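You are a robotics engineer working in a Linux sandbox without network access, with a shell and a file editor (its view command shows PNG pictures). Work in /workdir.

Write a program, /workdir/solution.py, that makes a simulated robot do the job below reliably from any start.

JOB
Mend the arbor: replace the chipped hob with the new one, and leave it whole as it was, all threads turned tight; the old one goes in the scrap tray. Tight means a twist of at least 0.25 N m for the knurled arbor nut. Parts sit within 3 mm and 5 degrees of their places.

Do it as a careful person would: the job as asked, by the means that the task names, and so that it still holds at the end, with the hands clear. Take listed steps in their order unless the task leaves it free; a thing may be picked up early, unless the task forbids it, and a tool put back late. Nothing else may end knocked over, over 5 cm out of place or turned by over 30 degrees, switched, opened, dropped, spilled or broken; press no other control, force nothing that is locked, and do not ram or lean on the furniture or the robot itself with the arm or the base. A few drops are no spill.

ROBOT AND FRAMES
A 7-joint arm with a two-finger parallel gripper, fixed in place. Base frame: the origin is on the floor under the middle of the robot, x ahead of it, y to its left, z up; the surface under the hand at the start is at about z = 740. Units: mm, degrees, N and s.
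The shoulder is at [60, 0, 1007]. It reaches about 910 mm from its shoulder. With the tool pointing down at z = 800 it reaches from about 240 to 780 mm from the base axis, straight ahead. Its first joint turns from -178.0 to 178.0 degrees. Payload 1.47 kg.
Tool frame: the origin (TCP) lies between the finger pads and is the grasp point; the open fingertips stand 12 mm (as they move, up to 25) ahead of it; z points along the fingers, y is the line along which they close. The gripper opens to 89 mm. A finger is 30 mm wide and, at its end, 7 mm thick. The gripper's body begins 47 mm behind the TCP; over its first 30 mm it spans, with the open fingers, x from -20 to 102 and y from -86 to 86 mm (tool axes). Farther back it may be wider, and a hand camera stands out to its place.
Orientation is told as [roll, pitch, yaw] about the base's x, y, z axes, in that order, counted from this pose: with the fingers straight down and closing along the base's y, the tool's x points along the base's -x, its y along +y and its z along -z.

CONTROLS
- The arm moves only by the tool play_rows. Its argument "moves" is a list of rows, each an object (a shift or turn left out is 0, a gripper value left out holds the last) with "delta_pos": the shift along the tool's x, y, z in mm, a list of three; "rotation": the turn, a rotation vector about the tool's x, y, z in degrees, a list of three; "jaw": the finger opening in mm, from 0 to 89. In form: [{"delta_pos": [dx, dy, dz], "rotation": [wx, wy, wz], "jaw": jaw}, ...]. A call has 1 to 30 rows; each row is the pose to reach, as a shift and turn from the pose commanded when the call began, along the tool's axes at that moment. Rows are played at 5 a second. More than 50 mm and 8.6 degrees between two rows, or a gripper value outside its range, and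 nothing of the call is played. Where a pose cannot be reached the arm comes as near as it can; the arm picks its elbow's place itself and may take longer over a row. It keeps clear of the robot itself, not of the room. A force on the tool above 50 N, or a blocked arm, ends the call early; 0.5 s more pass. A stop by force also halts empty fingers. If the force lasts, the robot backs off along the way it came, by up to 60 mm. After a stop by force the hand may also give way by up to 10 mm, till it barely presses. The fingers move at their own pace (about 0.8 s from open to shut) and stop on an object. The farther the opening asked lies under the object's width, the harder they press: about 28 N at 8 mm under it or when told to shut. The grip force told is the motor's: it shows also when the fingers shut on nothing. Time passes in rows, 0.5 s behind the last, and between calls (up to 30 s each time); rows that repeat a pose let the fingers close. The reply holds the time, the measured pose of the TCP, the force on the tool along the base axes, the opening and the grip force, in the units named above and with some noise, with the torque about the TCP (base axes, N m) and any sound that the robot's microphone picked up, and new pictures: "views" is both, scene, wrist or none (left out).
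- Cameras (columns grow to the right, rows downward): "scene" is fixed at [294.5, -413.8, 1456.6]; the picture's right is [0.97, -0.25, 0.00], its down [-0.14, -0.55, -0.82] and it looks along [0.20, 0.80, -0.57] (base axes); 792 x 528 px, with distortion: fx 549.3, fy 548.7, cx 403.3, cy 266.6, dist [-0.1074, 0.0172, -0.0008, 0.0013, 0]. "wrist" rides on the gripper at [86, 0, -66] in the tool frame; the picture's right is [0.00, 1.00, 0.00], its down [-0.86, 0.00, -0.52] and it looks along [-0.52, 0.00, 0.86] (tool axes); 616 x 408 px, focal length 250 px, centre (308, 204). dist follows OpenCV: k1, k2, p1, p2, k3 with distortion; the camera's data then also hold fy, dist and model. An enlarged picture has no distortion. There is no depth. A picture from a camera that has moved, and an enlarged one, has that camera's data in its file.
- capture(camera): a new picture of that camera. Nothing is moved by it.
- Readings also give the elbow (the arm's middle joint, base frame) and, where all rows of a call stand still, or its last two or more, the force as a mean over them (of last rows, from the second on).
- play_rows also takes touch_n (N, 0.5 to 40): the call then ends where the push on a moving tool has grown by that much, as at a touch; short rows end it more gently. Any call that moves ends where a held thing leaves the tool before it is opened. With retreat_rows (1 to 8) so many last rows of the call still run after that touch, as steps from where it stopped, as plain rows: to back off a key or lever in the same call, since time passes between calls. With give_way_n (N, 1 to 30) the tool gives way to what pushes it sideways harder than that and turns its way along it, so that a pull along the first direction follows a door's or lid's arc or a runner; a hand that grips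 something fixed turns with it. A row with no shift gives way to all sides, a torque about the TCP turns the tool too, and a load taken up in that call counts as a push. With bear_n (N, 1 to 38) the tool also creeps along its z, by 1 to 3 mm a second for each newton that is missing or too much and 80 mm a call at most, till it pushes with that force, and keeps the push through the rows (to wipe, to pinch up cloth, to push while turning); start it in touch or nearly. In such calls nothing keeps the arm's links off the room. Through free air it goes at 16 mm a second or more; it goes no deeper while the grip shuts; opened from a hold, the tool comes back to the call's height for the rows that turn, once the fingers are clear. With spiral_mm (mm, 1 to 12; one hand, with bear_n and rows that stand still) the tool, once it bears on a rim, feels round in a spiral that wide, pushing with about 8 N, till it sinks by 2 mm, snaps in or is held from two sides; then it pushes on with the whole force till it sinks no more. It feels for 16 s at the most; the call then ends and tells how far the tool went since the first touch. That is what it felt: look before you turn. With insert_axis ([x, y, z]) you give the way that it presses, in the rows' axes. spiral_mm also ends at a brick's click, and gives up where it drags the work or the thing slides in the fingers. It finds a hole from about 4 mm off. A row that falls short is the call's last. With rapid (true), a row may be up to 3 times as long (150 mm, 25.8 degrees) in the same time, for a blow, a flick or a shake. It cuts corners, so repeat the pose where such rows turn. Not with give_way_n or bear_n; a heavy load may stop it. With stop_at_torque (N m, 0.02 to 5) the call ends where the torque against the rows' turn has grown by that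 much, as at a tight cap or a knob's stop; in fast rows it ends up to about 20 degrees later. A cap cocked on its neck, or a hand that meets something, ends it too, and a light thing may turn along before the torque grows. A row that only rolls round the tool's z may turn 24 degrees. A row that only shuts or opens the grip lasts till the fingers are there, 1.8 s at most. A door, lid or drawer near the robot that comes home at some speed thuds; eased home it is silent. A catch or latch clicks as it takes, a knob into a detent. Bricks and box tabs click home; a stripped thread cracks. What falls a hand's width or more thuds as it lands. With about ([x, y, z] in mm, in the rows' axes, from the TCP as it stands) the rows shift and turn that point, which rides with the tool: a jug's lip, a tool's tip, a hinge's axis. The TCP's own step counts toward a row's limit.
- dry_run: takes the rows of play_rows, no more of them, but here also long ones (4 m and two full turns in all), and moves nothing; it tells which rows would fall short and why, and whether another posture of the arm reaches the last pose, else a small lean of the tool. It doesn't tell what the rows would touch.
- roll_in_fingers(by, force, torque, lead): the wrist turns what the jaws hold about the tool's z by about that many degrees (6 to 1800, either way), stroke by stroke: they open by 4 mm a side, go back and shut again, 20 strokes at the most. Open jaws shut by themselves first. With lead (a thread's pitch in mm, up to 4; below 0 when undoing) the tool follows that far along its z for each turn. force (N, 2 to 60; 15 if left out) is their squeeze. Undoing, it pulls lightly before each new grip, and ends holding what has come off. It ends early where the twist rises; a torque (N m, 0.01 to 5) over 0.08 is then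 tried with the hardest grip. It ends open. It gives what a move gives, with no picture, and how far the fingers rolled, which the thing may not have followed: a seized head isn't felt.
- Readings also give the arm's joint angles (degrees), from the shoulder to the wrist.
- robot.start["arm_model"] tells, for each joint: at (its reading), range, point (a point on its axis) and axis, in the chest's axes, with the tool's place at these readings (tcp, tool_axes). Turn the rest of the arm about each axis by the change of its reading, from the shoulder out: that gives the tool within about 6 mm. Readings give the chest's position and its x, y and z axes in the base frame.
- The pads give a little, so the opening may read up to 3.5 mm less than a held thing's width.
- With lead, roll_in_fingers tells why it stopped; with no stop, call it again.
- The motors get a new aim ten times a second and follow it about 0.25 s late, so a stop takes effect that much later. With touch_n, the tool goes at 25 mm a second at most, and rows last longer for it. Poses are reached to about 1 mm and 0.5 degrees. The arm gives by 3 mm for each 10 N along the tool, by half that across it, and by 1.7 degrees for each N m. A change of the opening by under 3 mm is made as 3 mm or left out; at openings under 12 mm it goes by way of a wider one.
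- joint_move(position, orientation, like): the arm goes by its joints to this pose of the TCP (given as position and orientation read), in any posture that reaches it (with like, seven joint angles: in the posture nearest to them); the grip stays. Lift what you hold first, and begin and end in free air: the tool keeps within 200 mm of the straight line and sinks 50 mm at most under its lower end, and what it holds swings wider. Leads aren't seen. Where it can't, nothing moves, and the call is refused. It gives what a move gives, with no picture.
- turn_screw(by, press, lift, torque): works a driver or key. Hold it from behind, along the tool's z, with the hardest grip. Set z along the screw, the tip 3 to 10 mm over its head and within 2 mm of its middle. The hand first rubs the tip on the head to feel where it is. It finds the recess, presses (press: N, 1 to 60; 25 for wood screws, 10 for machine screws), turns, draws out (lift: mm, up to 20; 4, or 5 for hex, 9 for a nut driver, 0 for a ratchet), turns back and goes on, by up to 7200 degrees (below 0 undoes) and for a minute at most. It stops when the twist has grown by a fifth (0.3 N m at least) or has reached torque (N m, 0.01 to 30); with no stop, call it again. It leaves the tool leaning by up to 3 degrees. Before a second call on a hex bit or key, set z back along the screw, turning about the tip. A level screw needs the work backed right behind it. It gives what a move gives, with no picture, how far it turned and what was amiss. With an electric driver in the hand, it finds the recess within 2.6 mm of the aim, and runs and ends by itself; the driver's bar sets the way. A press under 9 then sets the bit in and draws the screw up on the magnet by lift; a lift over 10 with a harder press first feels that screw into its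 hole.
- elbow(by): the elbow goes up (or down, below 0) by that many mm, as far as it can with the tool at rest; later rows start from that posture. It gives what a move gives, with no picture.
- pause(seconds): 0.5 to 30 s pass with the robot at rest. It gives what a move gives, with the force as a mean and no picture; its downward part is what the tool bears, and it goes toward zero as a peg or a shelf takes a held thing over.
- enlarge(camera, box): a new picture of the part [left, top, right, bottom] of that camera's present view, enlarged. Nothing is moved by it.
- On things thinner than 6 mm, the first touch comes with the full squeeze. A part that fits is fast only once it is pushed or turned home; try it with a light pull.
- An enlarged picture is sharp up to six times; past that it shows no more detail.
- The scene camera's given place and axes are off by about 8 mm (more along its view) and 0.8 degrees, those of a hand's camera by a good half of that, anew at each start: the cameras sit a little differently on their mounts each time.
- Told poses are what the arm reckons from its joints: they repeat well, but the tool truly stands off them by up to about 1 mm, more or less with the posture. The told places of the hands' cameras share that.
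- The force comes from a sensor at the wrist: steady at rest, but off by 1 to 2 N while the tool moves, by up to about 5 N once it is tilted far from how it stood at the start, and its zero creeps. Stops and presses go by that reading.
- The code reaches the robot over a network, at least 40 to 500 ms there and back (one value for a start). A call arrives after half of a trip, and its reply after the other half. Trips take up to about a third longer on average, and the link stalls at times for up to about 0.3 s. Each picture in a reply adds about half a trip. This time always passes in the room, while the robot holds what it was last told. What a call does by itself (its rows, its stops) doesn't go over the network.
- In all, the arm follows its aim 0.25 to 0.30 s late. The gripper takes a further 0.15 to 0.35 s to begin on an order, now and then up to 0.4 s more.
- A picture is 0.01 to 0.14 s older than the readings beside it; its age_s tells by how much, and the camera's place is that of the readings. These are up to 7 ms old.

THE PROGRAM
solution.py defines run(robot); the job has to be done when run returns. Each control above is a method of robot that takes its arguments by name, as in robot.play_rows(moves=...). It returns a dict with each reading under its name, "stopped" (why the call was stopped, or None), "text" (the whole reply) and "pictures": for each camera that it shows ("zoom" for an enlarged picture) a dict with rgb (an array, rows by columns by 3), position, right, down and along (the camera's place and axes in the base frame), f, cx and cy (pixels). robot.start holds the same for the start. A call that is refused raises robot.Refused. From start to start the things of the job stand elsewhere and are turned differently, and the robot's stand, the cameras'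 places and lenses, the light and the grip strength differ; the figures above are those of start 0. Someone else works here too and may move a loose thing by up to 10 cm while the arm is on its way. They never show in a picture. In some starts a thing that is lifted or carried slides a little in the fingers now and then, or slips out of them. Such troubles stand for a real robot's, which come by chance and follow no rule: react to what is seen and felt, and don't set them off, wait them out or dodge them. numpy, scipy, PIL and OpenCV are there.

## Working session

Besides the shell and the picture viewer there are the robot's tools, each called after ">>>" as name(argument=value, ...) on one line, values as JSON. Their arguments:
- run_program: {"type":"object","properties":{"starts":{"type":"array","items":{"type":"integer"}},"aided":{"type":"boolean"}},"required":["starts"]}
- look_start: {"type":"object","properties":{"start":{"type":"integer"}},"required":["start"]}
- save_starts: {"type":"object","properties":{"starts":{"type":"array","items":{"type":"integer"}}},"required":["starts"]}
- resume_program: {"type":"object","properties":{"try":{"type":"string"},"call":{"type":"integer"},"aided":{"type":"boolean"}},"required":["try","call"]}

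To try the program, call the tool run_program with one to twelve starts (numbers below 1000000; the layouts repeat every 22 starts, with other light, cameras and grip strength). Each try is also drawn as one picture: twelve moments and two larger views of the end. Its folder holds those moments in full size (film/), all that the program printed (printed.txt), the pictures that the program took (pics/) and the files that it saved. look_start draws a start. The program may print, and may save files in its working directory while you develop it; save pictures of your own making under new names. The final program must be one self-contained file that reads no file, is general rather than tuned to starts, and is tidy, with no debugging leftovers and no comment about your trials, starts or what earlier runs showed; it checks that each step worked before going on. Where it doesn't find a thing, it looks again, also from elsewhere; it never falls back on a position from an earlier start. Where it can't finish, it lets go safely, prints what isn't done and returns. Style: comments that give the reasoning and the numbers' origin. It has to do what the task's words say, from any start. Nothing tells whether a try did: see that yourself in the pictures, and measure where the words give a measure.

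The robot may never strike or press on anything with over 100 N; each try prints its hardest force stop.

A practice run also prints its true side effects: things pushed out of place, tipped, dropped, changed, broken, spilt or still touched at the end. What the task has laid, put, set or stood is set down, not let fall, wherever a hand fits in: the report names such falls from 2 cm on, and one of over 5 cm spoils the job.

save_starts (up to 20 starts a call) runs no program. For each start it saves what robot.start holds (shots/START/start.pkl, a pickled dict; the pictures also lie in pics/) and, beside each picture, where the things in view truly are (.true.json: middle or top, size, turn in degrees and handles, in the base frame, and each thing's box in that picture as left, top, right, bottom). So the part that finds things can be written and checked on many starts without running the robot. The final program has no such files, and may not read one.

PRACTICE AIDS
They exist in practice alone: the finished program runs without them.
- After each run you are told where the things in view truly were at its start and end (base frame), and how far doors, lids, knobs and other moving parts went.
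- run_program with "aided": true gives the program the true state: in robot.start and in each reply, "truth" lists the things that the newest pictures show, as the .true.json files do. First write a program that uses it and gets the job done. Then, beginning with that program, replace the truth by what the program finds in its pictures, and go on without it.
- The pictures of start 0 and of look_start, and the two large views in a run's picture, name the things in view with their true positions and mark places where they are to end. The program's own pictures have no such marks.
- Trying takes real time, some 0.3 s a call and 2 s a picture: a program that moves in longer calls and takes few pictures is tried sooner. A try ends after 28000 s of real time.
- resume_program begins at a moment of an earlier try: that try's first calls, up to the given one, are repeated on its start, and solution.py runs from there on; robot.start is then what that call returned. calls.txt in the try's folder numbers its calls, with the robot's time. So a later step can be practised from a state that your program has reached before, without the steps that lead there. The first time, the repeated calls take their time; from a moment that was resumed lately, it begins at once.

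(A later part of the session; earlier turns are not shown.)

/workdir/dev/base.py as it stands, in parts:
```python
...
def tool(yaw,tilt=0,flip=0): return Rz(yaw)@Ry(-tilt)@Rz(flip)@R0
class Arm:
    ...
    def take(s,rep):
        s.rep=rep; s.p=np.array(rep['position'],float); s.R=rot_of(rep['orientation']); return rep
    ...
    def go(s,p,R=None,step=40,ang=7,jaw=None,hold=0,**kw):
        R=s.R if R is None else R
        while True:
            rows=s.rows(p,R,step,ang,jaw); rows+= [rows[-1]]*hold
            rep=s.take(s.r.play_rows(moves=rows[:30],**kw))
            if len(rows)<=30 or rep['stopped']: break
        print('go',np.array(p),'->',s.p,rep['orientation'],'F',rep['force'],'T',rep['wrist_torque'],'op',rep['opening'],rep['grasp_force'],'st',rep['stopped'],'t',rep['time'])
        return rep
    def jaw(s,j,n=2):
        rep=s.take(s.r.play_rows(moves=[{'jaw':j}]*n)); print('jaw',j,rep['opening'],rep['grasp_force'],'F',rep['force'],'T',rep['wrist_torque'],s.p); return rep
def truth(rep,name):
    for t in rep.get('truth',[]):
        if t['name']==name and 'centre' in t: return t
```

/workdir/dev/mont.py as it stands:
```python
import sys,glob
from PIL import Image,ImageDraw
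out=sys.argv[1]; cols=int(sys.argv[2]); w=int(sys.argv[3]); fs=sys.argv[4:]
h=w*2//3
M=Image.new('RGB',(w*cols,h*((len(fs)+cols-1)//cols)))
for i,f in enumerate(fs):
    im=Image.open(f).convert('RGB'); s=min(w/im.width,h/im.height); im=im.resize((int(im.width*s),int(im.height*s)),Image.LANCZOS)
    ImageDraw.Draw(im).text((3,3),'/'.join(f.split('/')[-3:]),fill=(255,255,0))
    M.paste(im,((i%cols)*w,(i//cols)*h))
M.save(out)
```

>>> run_program(starts=[0], aided=true)

```text
start 0: the program ran to its end; ended at 90 s after 36 calls; force stops 0; side effects: none; picture: runs/004_start0/film.png
truly, at the start (base frame, mm): milling arbor middle [616.0, 318.0, 838.0], turned -99.0 degrees; short spacing ring middle [616.0, 318.0, 812.0], turned 171.0 degrees; hob middle [450.0, 509.0, 772.0], turned -128.0 degrees; long spacing ring middle [616.0, 318.0, 869.0], turned 171.0 degrees; running bush middle [616.0, 318.0, 895.0], turned 171.0 degrees; medium spacing ring middle [616.0, 318.0, 918.0], turned 171.0 degrees; knurled arbor nut middle [616.0, 318.0, 936.0], turned -99.0 degrees; chipped hob middle [616.0, 318.0, 838.0], turned 171.0 degrees; scrap tray top [593.0, 89.0, 744.0], turned -67.0 degrees
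truly, at the end (base frame, mm): milling arbor middle [616.0, 318.0, 838.0], turned -99.0 degrees; short spacing ring middle [616.0, 318.0, 812.0], turned 171.0 degrees; hob middle [450.0, 509.0, 772.0], turned -128.0 degrees; long spacing ring middle [616.0, 318.0, 869.0], turned 171.0 degrees; running bush middle [616.0, 318.0, 895.0], turned 171.0 degrees; medium spacing ring middle [616.0, 318.0, 918.0], turned 171.0 degrees; knurled arbor nut middle [616.0, 318.0, 937.0], turned -105.0 degrees; chipped hob middle [616.0, 318.0, 838.0], turned 171.0 degrees; scrap tray top [593.0, 89.0, 744.0], turned -67.0 degrees; arbor leaflet middle [844.0, 393.0, 873.0], turned -84.0 degrees; urethane spring middle [425.0, 162.0, 770.0], turned -97.0 degrees; scrap tray middle [593.0, 89.0, 755.0], turned -67.0 degrees; arbor parts board middle [539.0, 612.0, 746.0], turned -75.0 degrees; drill chuck middle [712.0, -68.0, 757.0], turned -179.0 degrees
0.2, 0.0]
go [420 320 775] -> [420.  319.8 774.9] [0.0, 0.2, -150.1] F [-0.1, -0.1, -0.1] T [0.01, -0.02, 0.01] op 0.0 22.6 st None t 40.4
go [420 320 745] -> [420.  319.8 764.2] [0.0, 0.1, -150.1] F [0.1, 0.1, 0.4] T [0.0, -0.01, 0.01] op 0.0 23.1 st stopped in row 6: the force on the tool changed by as much as was asked; the commanded pose now lies on the row's line, as far along as the tool got t 42.2
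   | time: 42.2 ; position: [420.0, 319.8, 764.2] ; orientation: [0.0, 0.1, -150.1] ; force: [0.1, 0.1, 0.4] ; wrist_torque: [0.0, -0.01, 0.01] ; opening: 0.0 ; grasp_force: 23.1 ; joint angles: [48.9, 21.9, -7.1, 126.1, 4.9, 32.1, 8.2] ; elbow: [169.0, 114.0, 1258.7] ; joints allow a turn about the tool's z of: [200.0, -230.0] ; chest position: [0.1, -0.0, 1006.9] ; chest axes: [[1.0, 0.0, 0.0], [0.0, 1.0, 0.0], [0.0, 0.0, 1.0]] ; stopped in row 6: the force on the tool changed by as much as was asked; the commanded pose now lies on the row's line, as far along as the tool got
[419.8 319.6 764.2] [-0.3, -0.2, 0.3]
go [ 420  320 1000] -> [419.3 319.8 999.5] [0.3, 0.3, -150.2] F [-0.1, 0.0, -0.5] T [0.0, -0.01, 0.01] op 60.3 0.0 st None t 45.1
go [616. 318. 980.] -> [616.8 318.9 979.3] [0.3, 0.2, -150.2] F [-0.2, -0.1, 0.1] T [0.01, -0.03, 0.01] op 60.3 0.0 st None t 47.1
go [616. 318. 980.] -> [616.1 318.1 980.7] [0.3, 0.3, -150.2] F [-0.2, -0.1, 0.0] T [0.01, -0.02, 0.01] op 60.3 0.1 st None t 48.1
go [616. 318. 951.] -> [615.4 318.2 950.7] [0.3, 0.2, -150.1] F [0.0, -0.2, 0.1] T [0.02, 0.0, 0.02] op 60.3 0.1 st None t 49.6
go [616. 318. 951.] -> [615.5 318.  950.8] [0.3, 0.2, -150.1] F [0.0, -0.1, 0.0] T [0.01, 0.0, 0.02] op 60.3 0.0 st None t 50.6
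jaw 30 37.7 24.3 F [-2.6, -0.4, 0.6] T [0.05, 0.04, 0.02] [615.5 318.2 950.8]
   | time: 89.8 ; position: [615.0, 317.8, 952.7] ; orientation: [0.0, 0.3, -150.4] ; force: [0.0, -0.2, 0.0] ; mean force: [-0.05, -0.08, -0.03] ; wrist_torque: [0.01, -0.01, 0.01] ; opening: 56.0 ; grasp_force: 0.1 ; joint angles: [31.4, 35.1, -2.4, 70.6, 1.4, 74.0, -0.6] ; elbow: [241.9, 108.1, 1217.0] ; chest position: [0.1, -0.0, 1006.9] ; chest axes: [[1.0, 0.0, 0.0], [0.0, 1.0, 0.0], [0.0, 0.0, 1.0]] ; fingers rolled: -360.0 ; strokes: 4
{'name': 'knurled arbor nut', 'centre': [616.0, 318.0, 937.0], 'size': [38.0, 38.0, 20.0], 'yaw': -105.0, 'tilt': 0, 'foot_top_z': [927.0, 947.0]}
{'name': 'knurled arbor nut', 'centre': [616.0, 318.0, 937.0], 'size': [38.0, 38.0, 20.0], 'yaw': -105.0, 'tilt': 0, 'foot_top_z': [927.0, 947.0]}
```

```bash
cd /workdir; d=$(ls -d runs/* | tail -1); cat $d/printed.txt | sed 's/; chest position[^|]*\]\]//' ; cat $d/calls.txt | tail -12; python3 dev/mont.py pics/m.png 3 616 $(ls $d/pics/*.png | tail -n +3)
```

```text
go [ 640  340 1060] -> [ 639.1  340.6 1061.8] [0.1, -24.7, 9.9] F [-0.1, -0.1, 0.1] T [0.01, -0.01, 0.01] op 88.8 0.0 st None t 3.2
go [ 420  320 1000] -> [422.  319.6 996.9] [0.1, -0.1, -60.0] F [0.1, 0.0, 0.0] T [0.0, 0.01, 0.0] op 88.8 0.1 st None t 7.7
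go [420 320 900] -> [419.7 319.6 900.9] [0.3, 0.2, -150.3] F [-0.3, 0.2, 0.2] T [-0.03, -0.04, 0.01] op 88.8 0.0 st None t 11.0
   | time: 11.0 ; position: [419.7, 319.6, 900.9] ; orientation: [0.3, 0.2, -150.3] ; force: [-0.3, 0.2, 0.2] ; wrist_torque: [-0.03, -0.04, 0.01] ; opening: 88.8 ; grasp_force: 0.0 ; joint angles: [46.5, 6.4, -4.8, 120.8, 0.3, 52.7, 11.8] ; elbow: [121.0, 58.2, 1292.0] ; joints allow a turn about the tool's z of: [160.0, -180.0] 
go [420 320 775] -> [419.3 320.7 774.5] [0.0, 0.2, -150.1] F [-0.1, -0.1, -0.1] T [0.0, -0.01, 0.01] op 88.8 0.1 st None t 13.1
go [420 320 745] -> [420.3 320.2 752.2] [0.0, 0.2, -150.1] F [-0.2, 0.0, 0.3] T [-0.01, -0.01, 0.01] op 88.8 0.2 st stopped in row 9: the force on the tool changed by as much as was asked; the commanded pose now lies on the row's line, as far along as the tool got t 15.5
   | time: 15.5 ; position: [420.3, 320.2, 752.2] ; orientation: [0.0, 0.2, -150.1] ; force: [-0.2, 0.0, 0.3] ; wrist_torque: [-0.01, -0.01, 0.01] ; opening: 88.8 ; grasp_force: 0.2 ; joint angles: [49.8, 23.7, -7.9, 126.0, 6.2, 30.5, 7.3] ; elbow: [171.8, 121.9, 1254.0] ; joints allow a turn about the tool's z of: [200.0, -230.0]  ; stopped in row 9: the force on the tool changed by as much as was asked; the commanded pose now lies on the row's line, as far along as the tool got
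[420.2 320.1 752.3] [-0.1, 0.0, 0.1]
go [420 320 775] -> [419.9 320.1 775.1] [0.0, 0.2, -150.1] F [-0.1, 0.0, 0.0] T [-0.02, -0.01, 0.0] op 70.0 0.0 st None t 18.1
go [420 320 745] -> [419.9 320.3 758.4] [0.0, 0.1, -150.1] F [-0.4, -0.2, 0.9] T [-0.02, 0.01, -0.01] op 70.0 0.5 st stopped in row 8: the force on the tool changed by as much as was asked; the commanded pose now lies on the row's line, as far along as the tool got t 20.3
   | time: 20.3 ; position: [419.9, 320.3, 758.4] ; orientation: [0.0, 0.1, -150.1] ; force: [-0.4, -0.2, 0.9] ; wrist_torque: [-0.02, 0.01, -0.01] ; opening: 70.0 ; grasp_force: 0.5 ; joint angles: [49.7, 22.8, -7.8, 126.0, 5.7, 31.4, 7.7] ; elbow: [170.0, 118.0, 1257.1] ; joints allow a turn about the tool's z of: [200.0, -230.0]  ; stopped in row 8: the force on the tool changed by as much as was asked; the commanded pose now lies on the row's line, as far along as the tool got
[420.  320.3 758.5] [-0.3, 0.0, 0.5]
go [420 320 775] -> [420.6 319.8 774.7] [0.0, 0.2, -150.1] F [0.0, -0.1, 0.1] T [0.01, 0.01, 0.02] op 52.8 0.0 st None t 22.9
go [420 320 745] -> [419.8 319.7 762.2] [0.0, 0.1, -150.1] F [0.0, 0.0, 0.6] T [-0.01, 0.02, 0.02] op 52.8 0.1 st stopped in row 6: the force on the tool changed by as much as was asked; the commanded pose now lies on the row's line, as far along as the tool got t 24.8
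   | time: 24.8 ; position: [419.8, 319.7, 762.2] ; orientation: [0.0, 0.1, -150.1] ; force: [0.0, 0.0, 0.6] ; wrist_torque: [-0.01, 0.02, 0.02] ; opening: 52.8 ; grasp_force: 0.1 ; joint angles: [49.5, 22.2, -7.7, 126.1, 5.4, 31.8, 7.9] ; elbow: [169.0, 116.0, 1258.9] ; joints allow a turn about the tool's z of: [200.0, -230.0]  ; stopped in row 6: the force on the tool changed by as much as was asked; the commanded pose now lies on the row's line, as far along as the tool got
[419.9 319.6 762.3] [0.0, 0.0, 0.2]
go [420 320 775] -> [419.9 319.9 775.1] [0.0, 0.2, -150.1] F [0.2, -0.1, -0.2] T [0.01, 0.03, 0.02] op 46.1 0.0 st None t 27.4
go [420 320 745] -> [419.8 320.1 763.5] [0.0, 0.1, -150.1] F [0.0, -0.3, 0.5] T [0.02, 0.0, 0.01] op 46.1 0.1 st stopped in row 6: the force on the tool changed by as much as was asked; the commanded pose now lies on the row's line, as far along as the tool got t 29.2
   | time: 29.2 ; position: [419.8, 320.1, 763.5] ; orientation: [0.0, 0.1, -150.1] ; force: [0.0, -0.3, 0.5] ; wrist_torque: [0.02, 0.0, 0.01] ; opening: 46.1 ; grasp_force: 0.1 ; joint angles: [49.4, 22.1, -7.6, 126.1, 5.3, 32.0, 8.0] ; elbow: [167.8, 115.9, 1259.2] ; joints allow a turn about the tool's z of: [200.0, -230.0]  ; stopped in row 6: the force on the tool changed by as much as was asked; the commanded pose now lies on the row's line, as far along as the tool got
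[419.8 320.1 763.5] [-0.1, -0.2, 0.2]
go [420 320 775] -> [420.2 320.2 774.8] [0.0, 0.2, -150.1] F [0.0, -0.3, 0.1] T [0.04, 0.0, 0.01] op 36.0 0.0 st None t 31.8
go [420 320 745] -> [420.  320.4 764.3] [0.0, 0.1, -150.1] F [-0.1, -0.3, 0.6] T [0.01, 0.02, 0.01] op 36.0 0.1 st stopped in row 5: the force on the tool changed by as much as was asked; the commanded pose now lies on the row's line, as far along as the tool got t 33.5
   | time: 33.5 ; position: [420.0, 320.4, 764.3] ; orientation: [0.0, 0.1, -150.1] ; force: [-0.1, -0.3, 0.6] ; wrist_torque: [0.01, 0.02, 0.01] ; opening: 36.0 ; grasp_force: 0.1 ; joint angles: [49.2, 22.0, -7.4, 126.0, 5.1, 32.2, 8.1] ; elbow: [168.0, 114.9, 1259.0] ; joints allow a turn about the tool's z of: [200.0, -230.0]  ; stopped in row 5: the force on the tool changed by as much as was asked; the commanded pose now lies on the row's line, as far along as the tool got
[420.  320.3 764.4] [-0.2, 0.0, 0.1]
go [420 320 775] -> [420.3 319.7 775.1] [0.0, 0.2, -150.1] F [-0.1, -0.1, 0.0] T [0.01, -0.02, 0.01] op 20.0 0.1 st None t 36.1
go [420 320 745] -> [420.3 319.9 765.1] [0.0, 0.1, -150.1] F [-0.2, -0.1, 0.5] T [0.0, -0.02, 0.01] op 20.0 0.0 st stopped in row 6: the force on the tool changed by as much as was asked; the commanded pose now lies on the row's line, as far along as the tool got t 37.9
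   | time: 37.9 ; position: [420.3, 319.9, 765.1] ; orientation: [0.0, 0.1, -150.1] ; force: [-0.2, -0.1, 0.5] ; wrist_torque: [0.0, -0.02, 0.01] ; opening: 20.0 ; grasp_force: 0.0 ; joint angles: [49.0, 21.8, -7.3, 126.1, 5.0, 32.3, 8.1] ; elbow: [168.0, 114.0, 1260.0] ; joints allow a turn about the tool's z of: [200.0, -230.0]  ; stopped in row 6: the force on the tool changed by as much as was asked; the commanded pose now lies on the row's line, as far along as the tool got
[420.3 319.8 765.1] [-0.2, -0.2, 0.0]
go [420 320 775] -> [420.  319.8 774.9] [0.0, 0.2, -150.1] F [-0.1, -0.1, -0.1] T [0.01, -0.02, 0.01] op 0.0 22.6 st None t 40.4
go [420 320 745] -> [420.  319.8 764.2] [0.0, 0.1, -150.1] F [0.1, 0.1, 0.4] T [0.0, -0.01, 0.01] op 0.0 23.1 st stopped in row 6: the force on the tool changed by as much as was asked; the commanded pose now lies on the row's line, as far along as the tool got t 42.2
   | time: 42.2 ; position: [420.0, 319.8, 764.2] ; orientation: [0.0, 0.1, -150.1] ; force: [0.1, 0.1, 0.4] ; wrist_torque: [0.0, -0.01, 0.01] ; opening: 0.0 ; grasp_force: 23.1 ; joint angles: [48.9, 21.9, -7.1, 126.1, 4.9, 32.1, 8.2] ; elbow: [169.0, 114.0, 1258.7] ; joints allow a turn about the tool's z of: [200.0, -230.0]  ; stopped in row 6: the force on the tool changed by as much as was asked; the commanded pose now lies on the row's line, as far along as the tool got
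[419.8 319.6 764.2] [-0.3, -0.2, 0.3]
go [ 420  320 1000] -> [419.3 319.8 999.5] [0.3, 0.3, -150.2] F [-0.1, 0.0, -0.5] T [0.0, -0.01, 0.01] op 60.3 0.0 st None t 45.1
go [616. 318. 980.] -> [616.8 318.9 979.3] [0.3, 0.2, -150.2] F [-0.2, -0.1, 0.1] T [0.01, -0.03, 0.01] op 60.3 0.0 st None t 47.1
go [616. 318. 980.] -> [616.1 318.1 980.7] [0.3, 0.3, -150.2] F [-0.2, -0.1, 0.0] T [0.01, -0.02, 0.01] op 60.3 0.1 st None t 48.1
go [616. 318. 951.] -> [615.4 318.2 950.7] [0.3, 0.2, -150.1] F [0.0, -0.2, 0.1] T [0.02, 0.0, 0.02] op 60.3 0.1 st None t 49.6
go [616. 318. 951.] -> [615.5 318.  950.8] [0.3, 0.2, -150.1] F [0.0, -0.1, 0.0] T [0.01, 0.0, 0.02] op 60.3 0.0 st None t 50.6
jaw 30 37.7 24.3 F [-2.6, -0.4, 0.6] T [0.05, 0.04, 0.02] [615.5 318.2 950.8]
   | time: 89.8 ; position: [615.0, 317.8, 952.7] ; orientation: [0.0, 0.3, -150.4] ; force: [0.0, -0.2, 0.0] ; mean force: [-0.05, -0.08, -0.03] ; wrist_torque: [0.01, -0.01, 0.01] ; opening: 56.0 ; grasp_force: 0.1 ; joint angles: [31.4, 35.1, -2.4, 70.6, 1.4, 74.0, -0.6] ; elbow: [241.9, 108.1, 1217.0]  ; fingers rolled: -360.0 ; strokes: 4
{'name': 'knurled arbor nut', 'centre': [616.0, 318.0, 937.0], 'size': [38.0, 38.0, 20.0], 'yaw': -105.0, 'tilt': 0, 'foot_top_z': [927.0, 947.0]}
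{'name': 'knurled arbor nut', 'centre': [616.0, 318.0, 937.0], 'size': [38.0, 38.0, 20.0], 'yaw': -105.0, 'tilt': 0, 'foot_top_z': [927.0, 947.0]}
25 39.0 s pause
26 40.4 s play_rows
27 42.2 s play_rows
28 43.3 s pause
29 45.1 s play_rows
30 47.1 s play_rows
31 48.1 s play_rows
32 49.6 s play_rows
33 50.6 s play_rows
34 52.7 s play_rows
35 89.8 s roll_in_fingers
36 89.9 s capture
```

View /workdir/pics/m.png

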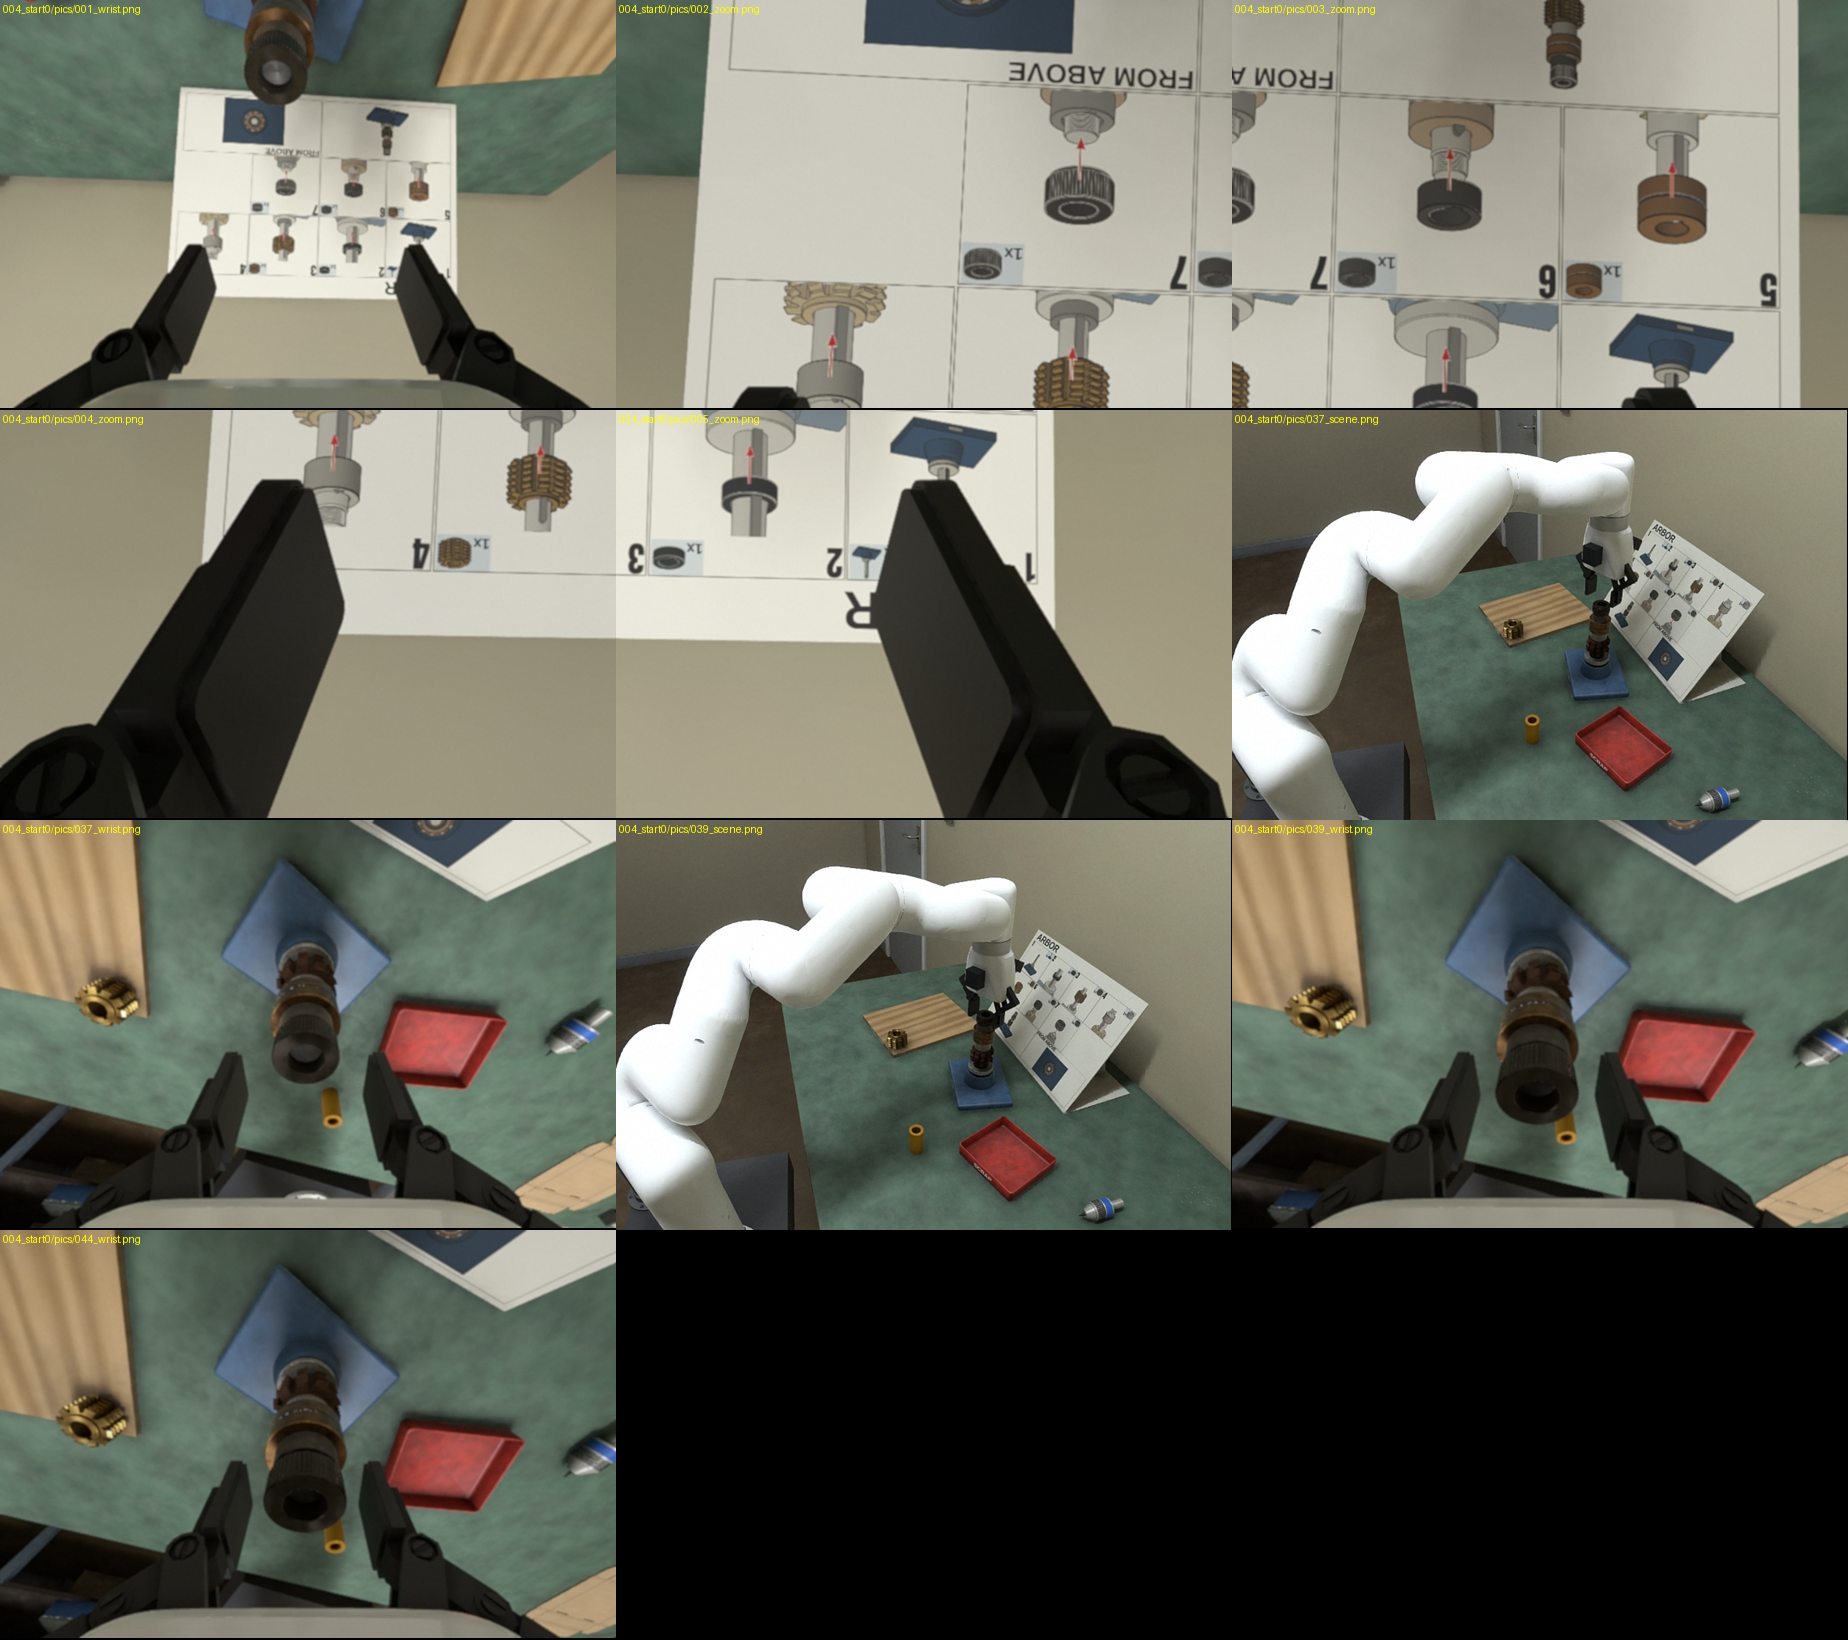

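```bash
cd /workdir; cat >> dev/base.py <<'E'
import re
def txt(rep):
    print('   |',' ; '.join(l for l in rep['text'].split('\n') if not re.match('chest|elbow|time|position|orientation|force|wrist_t|opening|grasp',l)))
def tr(robot,*names):
    rep=robot.capture(camera='scene')
    for n in names:
        t=truth(rep,n); print('      T',n,t and (t['centre'],t['yaw'],t['tilt']))
E
cat > dev/e3.py <<'E'
def run(robot):
    a=Arm(robot)
    A=np.array([616,318,0.]); yaw=-150.2
    rep=a.take(robot.roll_in_fingers(by=-1800,lead=-1.5,force=30)); txt(rep); print(a.p,rep['opening'],rep['time']); tr(robot,'knurled arbor nut')
    if rep['grasp_force']<5:
        rep=a.take(robot.roll_in_fingers(by=-1800,lead=-1.5,force=30)); txt(rep); print(a.p,rep['opening'],rep['time']); tr(robot,'knurled arbor nut')
    a.go(A+[0,0,990],step=10,views='wrist')
    a.go([400,330,990],tool(yaw))
    a.go([400,330,775]); a.go([400,330,755],step=3,touch_n=3); a.jaw(60); a.go([400,330,1000]); tr(robot,'knurled arbor nut')
    a.go(A+[0,0,980],views='wrist'); robot.enlarge(camera='wrist',box=[248,160,368,270])
    a.go(A+[-60,-34,975],views='wrist'); robot.enlarge(camera='wrist',box=[248,40,368,160])
    a.go(A+[0,0,980]); a.go(A+[0,0,936],step=10,hold=1); a.jaw(28,3); a.go(A+[0,0,975],step=5,views='wrist');robot.enlarge(camera='wrist',box=[228,180,388,310])
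    a.go([400,400,975]); a.go([400,400,775]); a.go([400,400,755],step=3,touch_n=3); a.jaw(70); a.go([400,400,1000]); tr(robot,'medium spacing ring')
    a.go(A+[-60,-34,975],views='wrist'); robot.enlarge(camera='wrist',box=[248,40,368,160])
    a.go(A+[0,0,980]); a.go(A+[0,0,910],step=10,hold=1); a.jaw(38,3); a.go(A+[0,0,975],step=5,views='wrist');robot.enlarge(camera='wrist',box=[228,180,388,310])
    a.go([330,400,975]); a.go([330,400,785]); a.go([330,400,755],step=3,touch_n=3); a.jaw(70); a.go([330,400,1000]); tr(robot,'running bush')
    a.go(A+[-60,-34,975],views='wrist'); robot.enlarge(camera='wrist',box=[248,40,368,160])
    a.go(A+[0,0,980],jaw=56); a.go(A+[0,0,910],step=10,hold=1); a.go(A+[0,0,885],step=3,touch_n=3,views='both')
E
cat dev/base.py dev/e3.py > solution.py
```

```text
(no output)
```

>>> resume_program(try="004_start0", call=36, aided=true)

```text
start 0: the program ran to its end; ended at 294 s after 44 calls; force stops 0; side effects: none; picture: runs/005_start0/film.png
truly, at the start (base frame, mm): milling arbor middle [616.0, 318.0, 838.0], turned -99.0 degrees; short spacing ring middle [616.0, 318.0, 812.0], turned 171.0 degrees; hob middle [450.0, 509.0, 772.0], turned -128.0 degrees; long spacing ring middle [616.0, 318.0, 869.0], turned 171.0 degrees; running bush middle [616.0, 318.0, 895.0], turned 171.0 degrees; medium spacing ring middle [616.0, 318.0, 918.0], turned 171.0 degrees; knurled arbor nut middle [616.0, 318.0, 936.0], turned -99.0 degrees; chipped hob middle [616.0, 318.0, 838.0], turned 171.0 degrees; scrap tray top [593.0, 89.0, 744.0], turned -67.0 degrees
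truly, at the end (base frame, mm): milling arbor middle [616.0, 318.0, 838.0], turned -99.0 degrees; short spacing ring middle [616.0, 318.0, 812.0], turned 171.0 degrees; hob middle [450.0, 509.0, 772.0], turned -128.0 degrees; long spacing ring middle [616.0, 318.0, 869.0], turned 171.0 degrees; running bush middle [330.0, 401.0, 755.0], turned 171.0 degrees; medium spacing ring middle [330.0, 400.0, 778.0], turned 172.0 degrees; knurled arbor nut middle [408.0, 393.0, 750.0], turned 110.0 degrees; chipped hob middle [616.0, 318.0, 838.0], turned 171.0 degrees; scrap tray top [593.0, 89.0, 744.0], turned -67.0 degrees; arbor leaflet middle [844.0, 393.0, 873.0], turned -84.0 degrees; scrap tray middle [593.0, 89.0, 755.0], turned -67.0 degrees; urethane spring middle [425.0, 162.0, 770.0], turned -97.0 degrees; arbor parts board middle [539.0, 612.0, 746.0], turned -75.0 degrees; drill chuck middle [712.0, -68.0, 757.0], turned -179.0 degrees
in row 6: the force on the tool changed by as much as was asked; the commanded pose now lies on the row's line, as far along as the tool got t 256.9
jaw 70 70.0 0.0 F [-0.4, 0.1, 0.0] T [-0.03, -0.06, 0.0] [400.4 399.6 764.4]
go [ 400  400 1000] -> [400.3 400.7 999.4] [0.1, 0.2, -150.0] F [-0.2, 0.0, -0.2] T [-0.02, -0.06, 0.01] op 70.0 0.1 st None t 260.4
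      T medium spacing ring ([616.0, 318.0, 918.0], 172.0, 0)
go [556. 284. 975.] -> [555.3 284.3 975.8] [0.2, 0.3, -150.0] F [-0.5, 0.0, -0.1] T [-0.01, -0.07, 0.0] op 70.0 0.0 st None t 262.9
go [616. 318. 980.] -> [616.3 316.8 979.2] [0.2, 0.3, -150.0] F [-0.3, -0.1, -0.1] T [-0.01, -0.06, 0.0] op 70.0 0.1 st None t 265.0
go [616. 318. 910.] -> [615.4 317.3 910.6] [0.2, 0.3, -150.0] F [-0.3, 0.0, -0.2] T [-0.01, -0.05, 0.01] op 70.0 0.1 st None t 267.3
jaw 38 47.2 24.9 F [-0.8, 1.0, 0.0] T [0.02, -0.03, 0.0] [615.2 317.7 910.7]
go [616. 318. 975.] -> [616.8 318.4 974.6] [0.2, 0.2, -150.1] F [-0.1, -0.8, -4.8] T [0.09, -0.03, -0.01] op 47.2 24.8 st None t 272.4
go [330 400 975] -> [330.3 400.1 975.7] [0.2, 0.1, -150.1] F [-0.4, 0.1, -4.4] T [-0.02, -0.07, 0.0] op 47.2 25.0 st None t 275.0
go [330 400 785] -> [330.  400.4 785.5] [0.1, 0.3, -150.1] F [0.1, 0.3, -4.1] T [-0.04, -0.01, 0.0] op 47.2 25.5 st None t 276.7
go [330 400 755] -> [329.6 400.1 770.8] [0.2, 0.2, -150.0] F [-0.6, -0.4, -2.6] T [0.02, -0.05, 0.0] op 47.2 25.2 st stopped in row 7: the force on the tool changed by as much as was asked; the commanded pose now lies on the row's line, as far along as the tool got t 278.7
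jaw 70 69.6 0.3 F [-0.4, 0.1, -0.2] T [-0.03, -0.06, 0.0] [329.6 400.1 770.8]
go [ 330  400 1000] -> [330.2 400.3 999.3] [0.2, 0.1, -150.1] F [-0.4, 0.1, -0.2] T [-0.03, -0.07, 0.0] op 69.6 0.1 st None t 283.0
      T running bush ([330.0, 401.0, 755.0], 171.0, 0)
go [556. 284. 975.] -> [555.4 283.4 975.6] [0.2, 0.1, -150.1] F [-1.1, -0.4, -0.4] T [0.03, -0.17, 0.0] op 70.0 0.0 st None t 286.0
go [616. 318. 980.] -> [616.9 318.1 979.4] [0.2, 0.1, -150.1] F [-0.4, -0.1, -0.1] T [0.0, -0.08, 0.0] op 55.6 0.1 st None t 288.6
go [616. 318. 910.] -> [615.2 317.9 909.6] [0.2, 0.1, -150.1] F [-0.2, -0.2, 0.0] T [0.02, -0.04, 0.01] op 55.6 0.1 st None t 290.8
go [616. 318. 885.] -> [615.9 318.2 889.9] [0.1, 0.1, -150.1] F [-0.8, -0.5, 0.4] T [0.02, -0.08, 0.01] op 55.6 0.1 st stopped in row 9: the force on the tool changed by as much as was asked; the commanded pose now lies on the row's line, as far along as the tool got t 293.4
```

```bash
cd /workdir; d=$(ls -d runs/* | tail -1); cat $d/printed.txt | cut -c1-260 ; tail -3 $d/calls.txt; python3 dev/mont.py pics/m.png 3 616 $(ls $d/pics/*zoom.png | tail -n 6) $(ls $d/pics/*wrist.png | tail -n 2)  $(ls $d/pics/*scene.png | tail -n 1)
```

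```text
   | mean force: [-0.21, -0.12, -0.08] ; joint angles: [8.1, 39.0, 33.8, 69.7, -20.6, 76.6, -159.5] ; fingers rolled: -890.0 ; strokes: 6
[615.5 317.9 956.1] 55.2 159.5
      T knurled arbor nut ([616.0, 318.0, 941.0], 65.0, 0)
   | mean force: [-0.08, 0.11, -0.21] ; joint angles: [6.9, 39.4, 35.8, 69.4, -21.7, 77.3, -160.0] ; fingers rolled: -720.0 ; strokes: 5
[614.6 317.2 958.3] 55.2 224.8
      T knurled arbor nut ([616.0, 317.0, 943.0], 66.0, 0)
go [616. 318. 990.] -> [615.9 318.1 990.9] [0.8, -0.3, 20.9] F [0.5, 0.1, 0.2] T [-0.04, 0.06, 0.0] op 55.2 0.1 st None t 226.4
go [400 330 990] -> [400.  329.2 988.6] [0.1, 0.1, -150.2] F [0.0, 0.1, 0.0] T [-0.03, -0.02, 0.0] op 55.2 0.0 st None t 232.2
go [400 330 775] -> [400.4 330.8 775.2] [0.1, 0.1, -150.0] F [-0.4, 0.1, -0.1] T [-0.03, -0.08, 0.0] op 55.2 0.1 st None t 234.1
go [400 330 755] -> [400.  329.6 762.1] [0.1, 0.1, -150.0] F [-0.3, 0.0, 0.2] T [-0.03, -0.06, 0.02] op 55.2 0.0 st stopped in row 7: the force on the tool changed by as much as was asked; the commanded pose now lies on the row's line, as far along as the tool
jaw 60 60.1 0.1 F [-0.4, 0.1, -0.3] T [-0.03, -0.07, 0.01] [400.  329.6 762.1]
go [ 400  330 1000] -> [399.2 329.6 999.4] [0.1, 0.1, -150.1] F [-0.3, -0.3, -0.5] T [0.02, -0.05, 0.0] op 60.1 0.1 st None t 239.3
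      T knurled arbor nut ([616.0, 317.0, 943.0], 66.0, 0)
go [616. 318. 980.] -> [616.7 318.1 980.3] [0.1, 0.0, -150.0] F [-0.4, 0.3, 0.1] T [-0.05, -0.06, 0.0] op 60.1 0.2 st None t 241.4
go [556. 284. 975.] -> [555.5 284.7 975.5] [0.1, 0.2, -150.1] F [-0.2, 0.1, 0.1] T [-0.02, -0.04, 0.0] op 60.1 0.0 st None t 242.9
go [616. 318. 980.] -> [615.7 317.8 978.7] [0.1, 0.0, -150.1] F [-0.3, 0.0, -0.5] T [-0.02, -0.05, 0.0] op 60.1 0.0 st None t 244.3
go [616. 318. 936.] -> [617.1 317.9 936.1] [0.1, 0.1, -150.1] F [-0.2, -0.1, -0.1] T [0.0, -0.04, 0.0] op 60.1 0.0 st None t 246.2
jaw 28 37.2 23.1 F [-0.9, 0.8, 0.4] T [0.0, -0.03, 0.0] [616.8 318.2 936.4]
go [616. 318. 975.] -> [616.1 317.8 975.4] [0.1, 0.1, -150.0] F [-0.4, 0.0, -1.3] T [-0.01, -0.07, 0.0] op 37.2 23.0 st None t 250.3
go [400 400 975] -> [399.7 400.3 974.3] [0.2, 0.1, -150.1] F [-0.2, 0.3, -1.4] T [-0.06, -0.02, 0.0] op 37.2 23.2 st None t 252.4
go [400 400 775] -> [400.3 400.9 775.8] [0.2, 0.3, -150.0] F [-0.4, -0.1, -1.3] T [0.0, -0.08, 0.01] op 36.8 27.6 st None t 255.1
go [400 400 755] -> [400.4 399.6 764.4] [0.2, 0.3, -150.0] F [-0.3, -0.2, -0.1] T [-0.01, -0.03, 0.01] op 36.8 27.4 st stopped in row 6: the force on the tool changed by as much as was asked; the commanded pose now lies on the row's line, as far along as the t
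jaw 70 70.0 0.0 F [-0.4, 0.1, 0.0] T [-0.03, -0.06, 0.0] [400.4 399.6 764.4]
go [ 400  400 1000] -> [400.3 400.7 999.4] [0.1, 0.2, -150.0] F [-0.2, 0.0, -0.2] T [-0.02, -0.06, 0.01] op 70.0 0.1 st None t 260.4
      T medium spacing ring ([616.0, 318.0, 918.0], 172.0, 0)
go [556. 284. 975.] -> [555.3 284.3 975.8] [0.2, 0.3, -150.0] F [-0.5, 0.0, -0.1] T [-0.01, -0.07, 0.0] op 70.0 0.0 st None t 262.9
go [616. 318. 980.] -> [616.3 316.8 979.2] [0.2, 0.3, -150.0] F [-0.3, -0.1, -0.1] T [-0.01, -0.06, 0.0] op 70.0 0.1 st None t 265.0
go [616. 318. 910.] -> [615.4 317.3 910.6] [0.2, 0.3, -150.0] F [-0.3, 0.0, -0.2] T [-0.01, -0.05, 0.01] op 70.0 0.1 st None t 267.3
jaw 38 47.2 24.9 F [-0.8, 1.0, 0.0] T [0.02, -0.03, 0.0] [615.2 317.7 910.7]
go [616. 318. 975.] -> [616.8 318.4 974.6] [0.2, 0.2, -150.1] F [-0.1, -0.8, -4.8] T [0.09, -0.03, -0.01] op 47.2 24.8 st None t 272.4
go [330 400 975] -> [330.3 400.1 975.7] [0.2, 0.1, -150.1] F [-0.4, 0.1, -4.4] T [-0.02, -0.07, 0.0] op 47.2 25.0 st None t 275.0
go [330 400 785] -> [330.  400.4 785.5] [0.1, 0.3, -150.1] F [0.1, 0.3, -4.1] T [-0.04, -0.01, 0.0] op 47.2 25.5 st None t 276.7
go [330 400 755] -> [329.6 400.1 770.8] [0.2, 0.2, -150.0] F [-0.6, -0.4, -2.6] T [0.02, -0.05, 0.0] op 47.2 25.2 st stopped in row 7: the force on the tool changed by as much as was asked; the commanded pose now lies on the row's line, as far along as the too
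jaw 70 69.6 0.3 F [-0.4, 0.1, -0.2] T [-0.03, -0.06, 0.0] [329.6 400.1 770.8]
go [ 330  400 1000] -> [330.2 400.3 999.3] [0.2, 0.1, -150.1] F [-0.4, 0.1, -0.2] T [-0.03, -0.07, 0.0] op 69.6 0.1 st None t 283.0
      T running bush ([330.0, 401.0, 755.0], 171.0, 0)
go [556. 284. 975.] -> [555.4 283.4 975.6] [0.2, 0.1, -150.1] F [-1.1, -0.4, -0.4] T [0.03, -0.17, 0.0] op 70.0 0.0 st None t 286.0
go [616. 318. 980.] -> [616.9 318.1 979.4] [0.2, 0.1, -150.1] F [-0.4, -0.1, -0.1] T [0.0, -0.08, 0.0] op 55.6 0.1 st None t 288.6
go [616. 318. 910.] -> [615.2 317.9 909.6] [0.2, 0.1, -150.1] F [-0.2, -0.2, 0.0] T [0.02, -0.04, 0.01] op 55.6 0.1 st None t 290.8
go [616. 318. 885.] -> [615.9 318.2 889.9] [0.1, 0.1, -150.1] F [-0.8, -0.5, 0.4] T [0.02, -0.08, 0.01] op 55.6 0.1 st stopped in row 9: the force on the tool changed by as much as was asked; the commanded pose now lies on the row's line, as far along as the t
78 288.6 s play_rows
79 290.8 s play_rows
80 293.4 s play_rows
```

View /workdir/pics/m.png

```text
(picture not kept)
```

```bash
cd /workdir; cat > dev/ov.py <<'E'
import numpy as np, json, cv2
def load(f):
    c=json.load(open(f.replace('.png','.json'))); c['rgb']=cv2.imread(f)[:,:,::-1].copy()
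    for k in ('position','right','down','along'): c[k]=np.array(c[k],float)
    return c
def proj(c,P):
    d=np.asarray(P,float)-c['position']; z=d@c['along']
    return np.stack([c['cx']+c['f']*(d@c['right'])/z,c['cy']+c.get('fy',c['f'])*(d@c['down'])/z],-1)
E
cat > /tmp/g.py <<'E'
import sys; sys.path.insert(0,'/workdir/dev')
from ov import *
c=load('/workdir/runs/003_start0/pics/003_zoom.png'); print({k:v for k,v in c.items() if k!='rgb'},c['rgb'].shape)
im=cv2.resize(c['rgb'][:,:,::-1],None,fx=2,fy=2,interpolation=cv2.INTER_CUBIC)
im=(255*(im/255.)**0.6).astype(np.uint8)
T=np.array([322.4,326.5,1208.7]); R=np.diag([-1.,1,-1])
for x in range(-80,121,20):
    p=proj(c,[T+R@[x,0,30],T+R@[x,0,-170]])*2; cv2.line(im,tuple(p[0].astype(int)),tuple(p[1].astype(int)),(0,255,255),1); cv2.putText(im,str(x),tuple(p[0].astype(int)),0,0.5,(0,0,255),1)
for z in range(-160,31,20):
    p=proj(c,[T+R@[-80,0,z],T+R@[120,0,z]])*2; cv2.line(im,tuple(p[0].astype(int)),tuple(p[1].astype(int)),(0,255,255),1); cv2.putText(im,str(z),tuple(p[0].astype(int)),0,0.5,(0,0,255),1)
cv2.imwrite('/workdir/pics/g.png',im)
E
python3 /tmp/g.py
```

```text
{'position': array([ 294.5, -413.8, 1456.6]), 'right': array([ 0.9691, -0.2467,  0.    ]), 'down': array([-0.1411, -0.5542, -0.8203]), 'along': array([ 0.2024,  0.795 , -0.5719]), 'f': 1647.9, 'cx': 879.8, 'cy': 845.1, 'age_s': 0.035} (524, 792, 3)
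```

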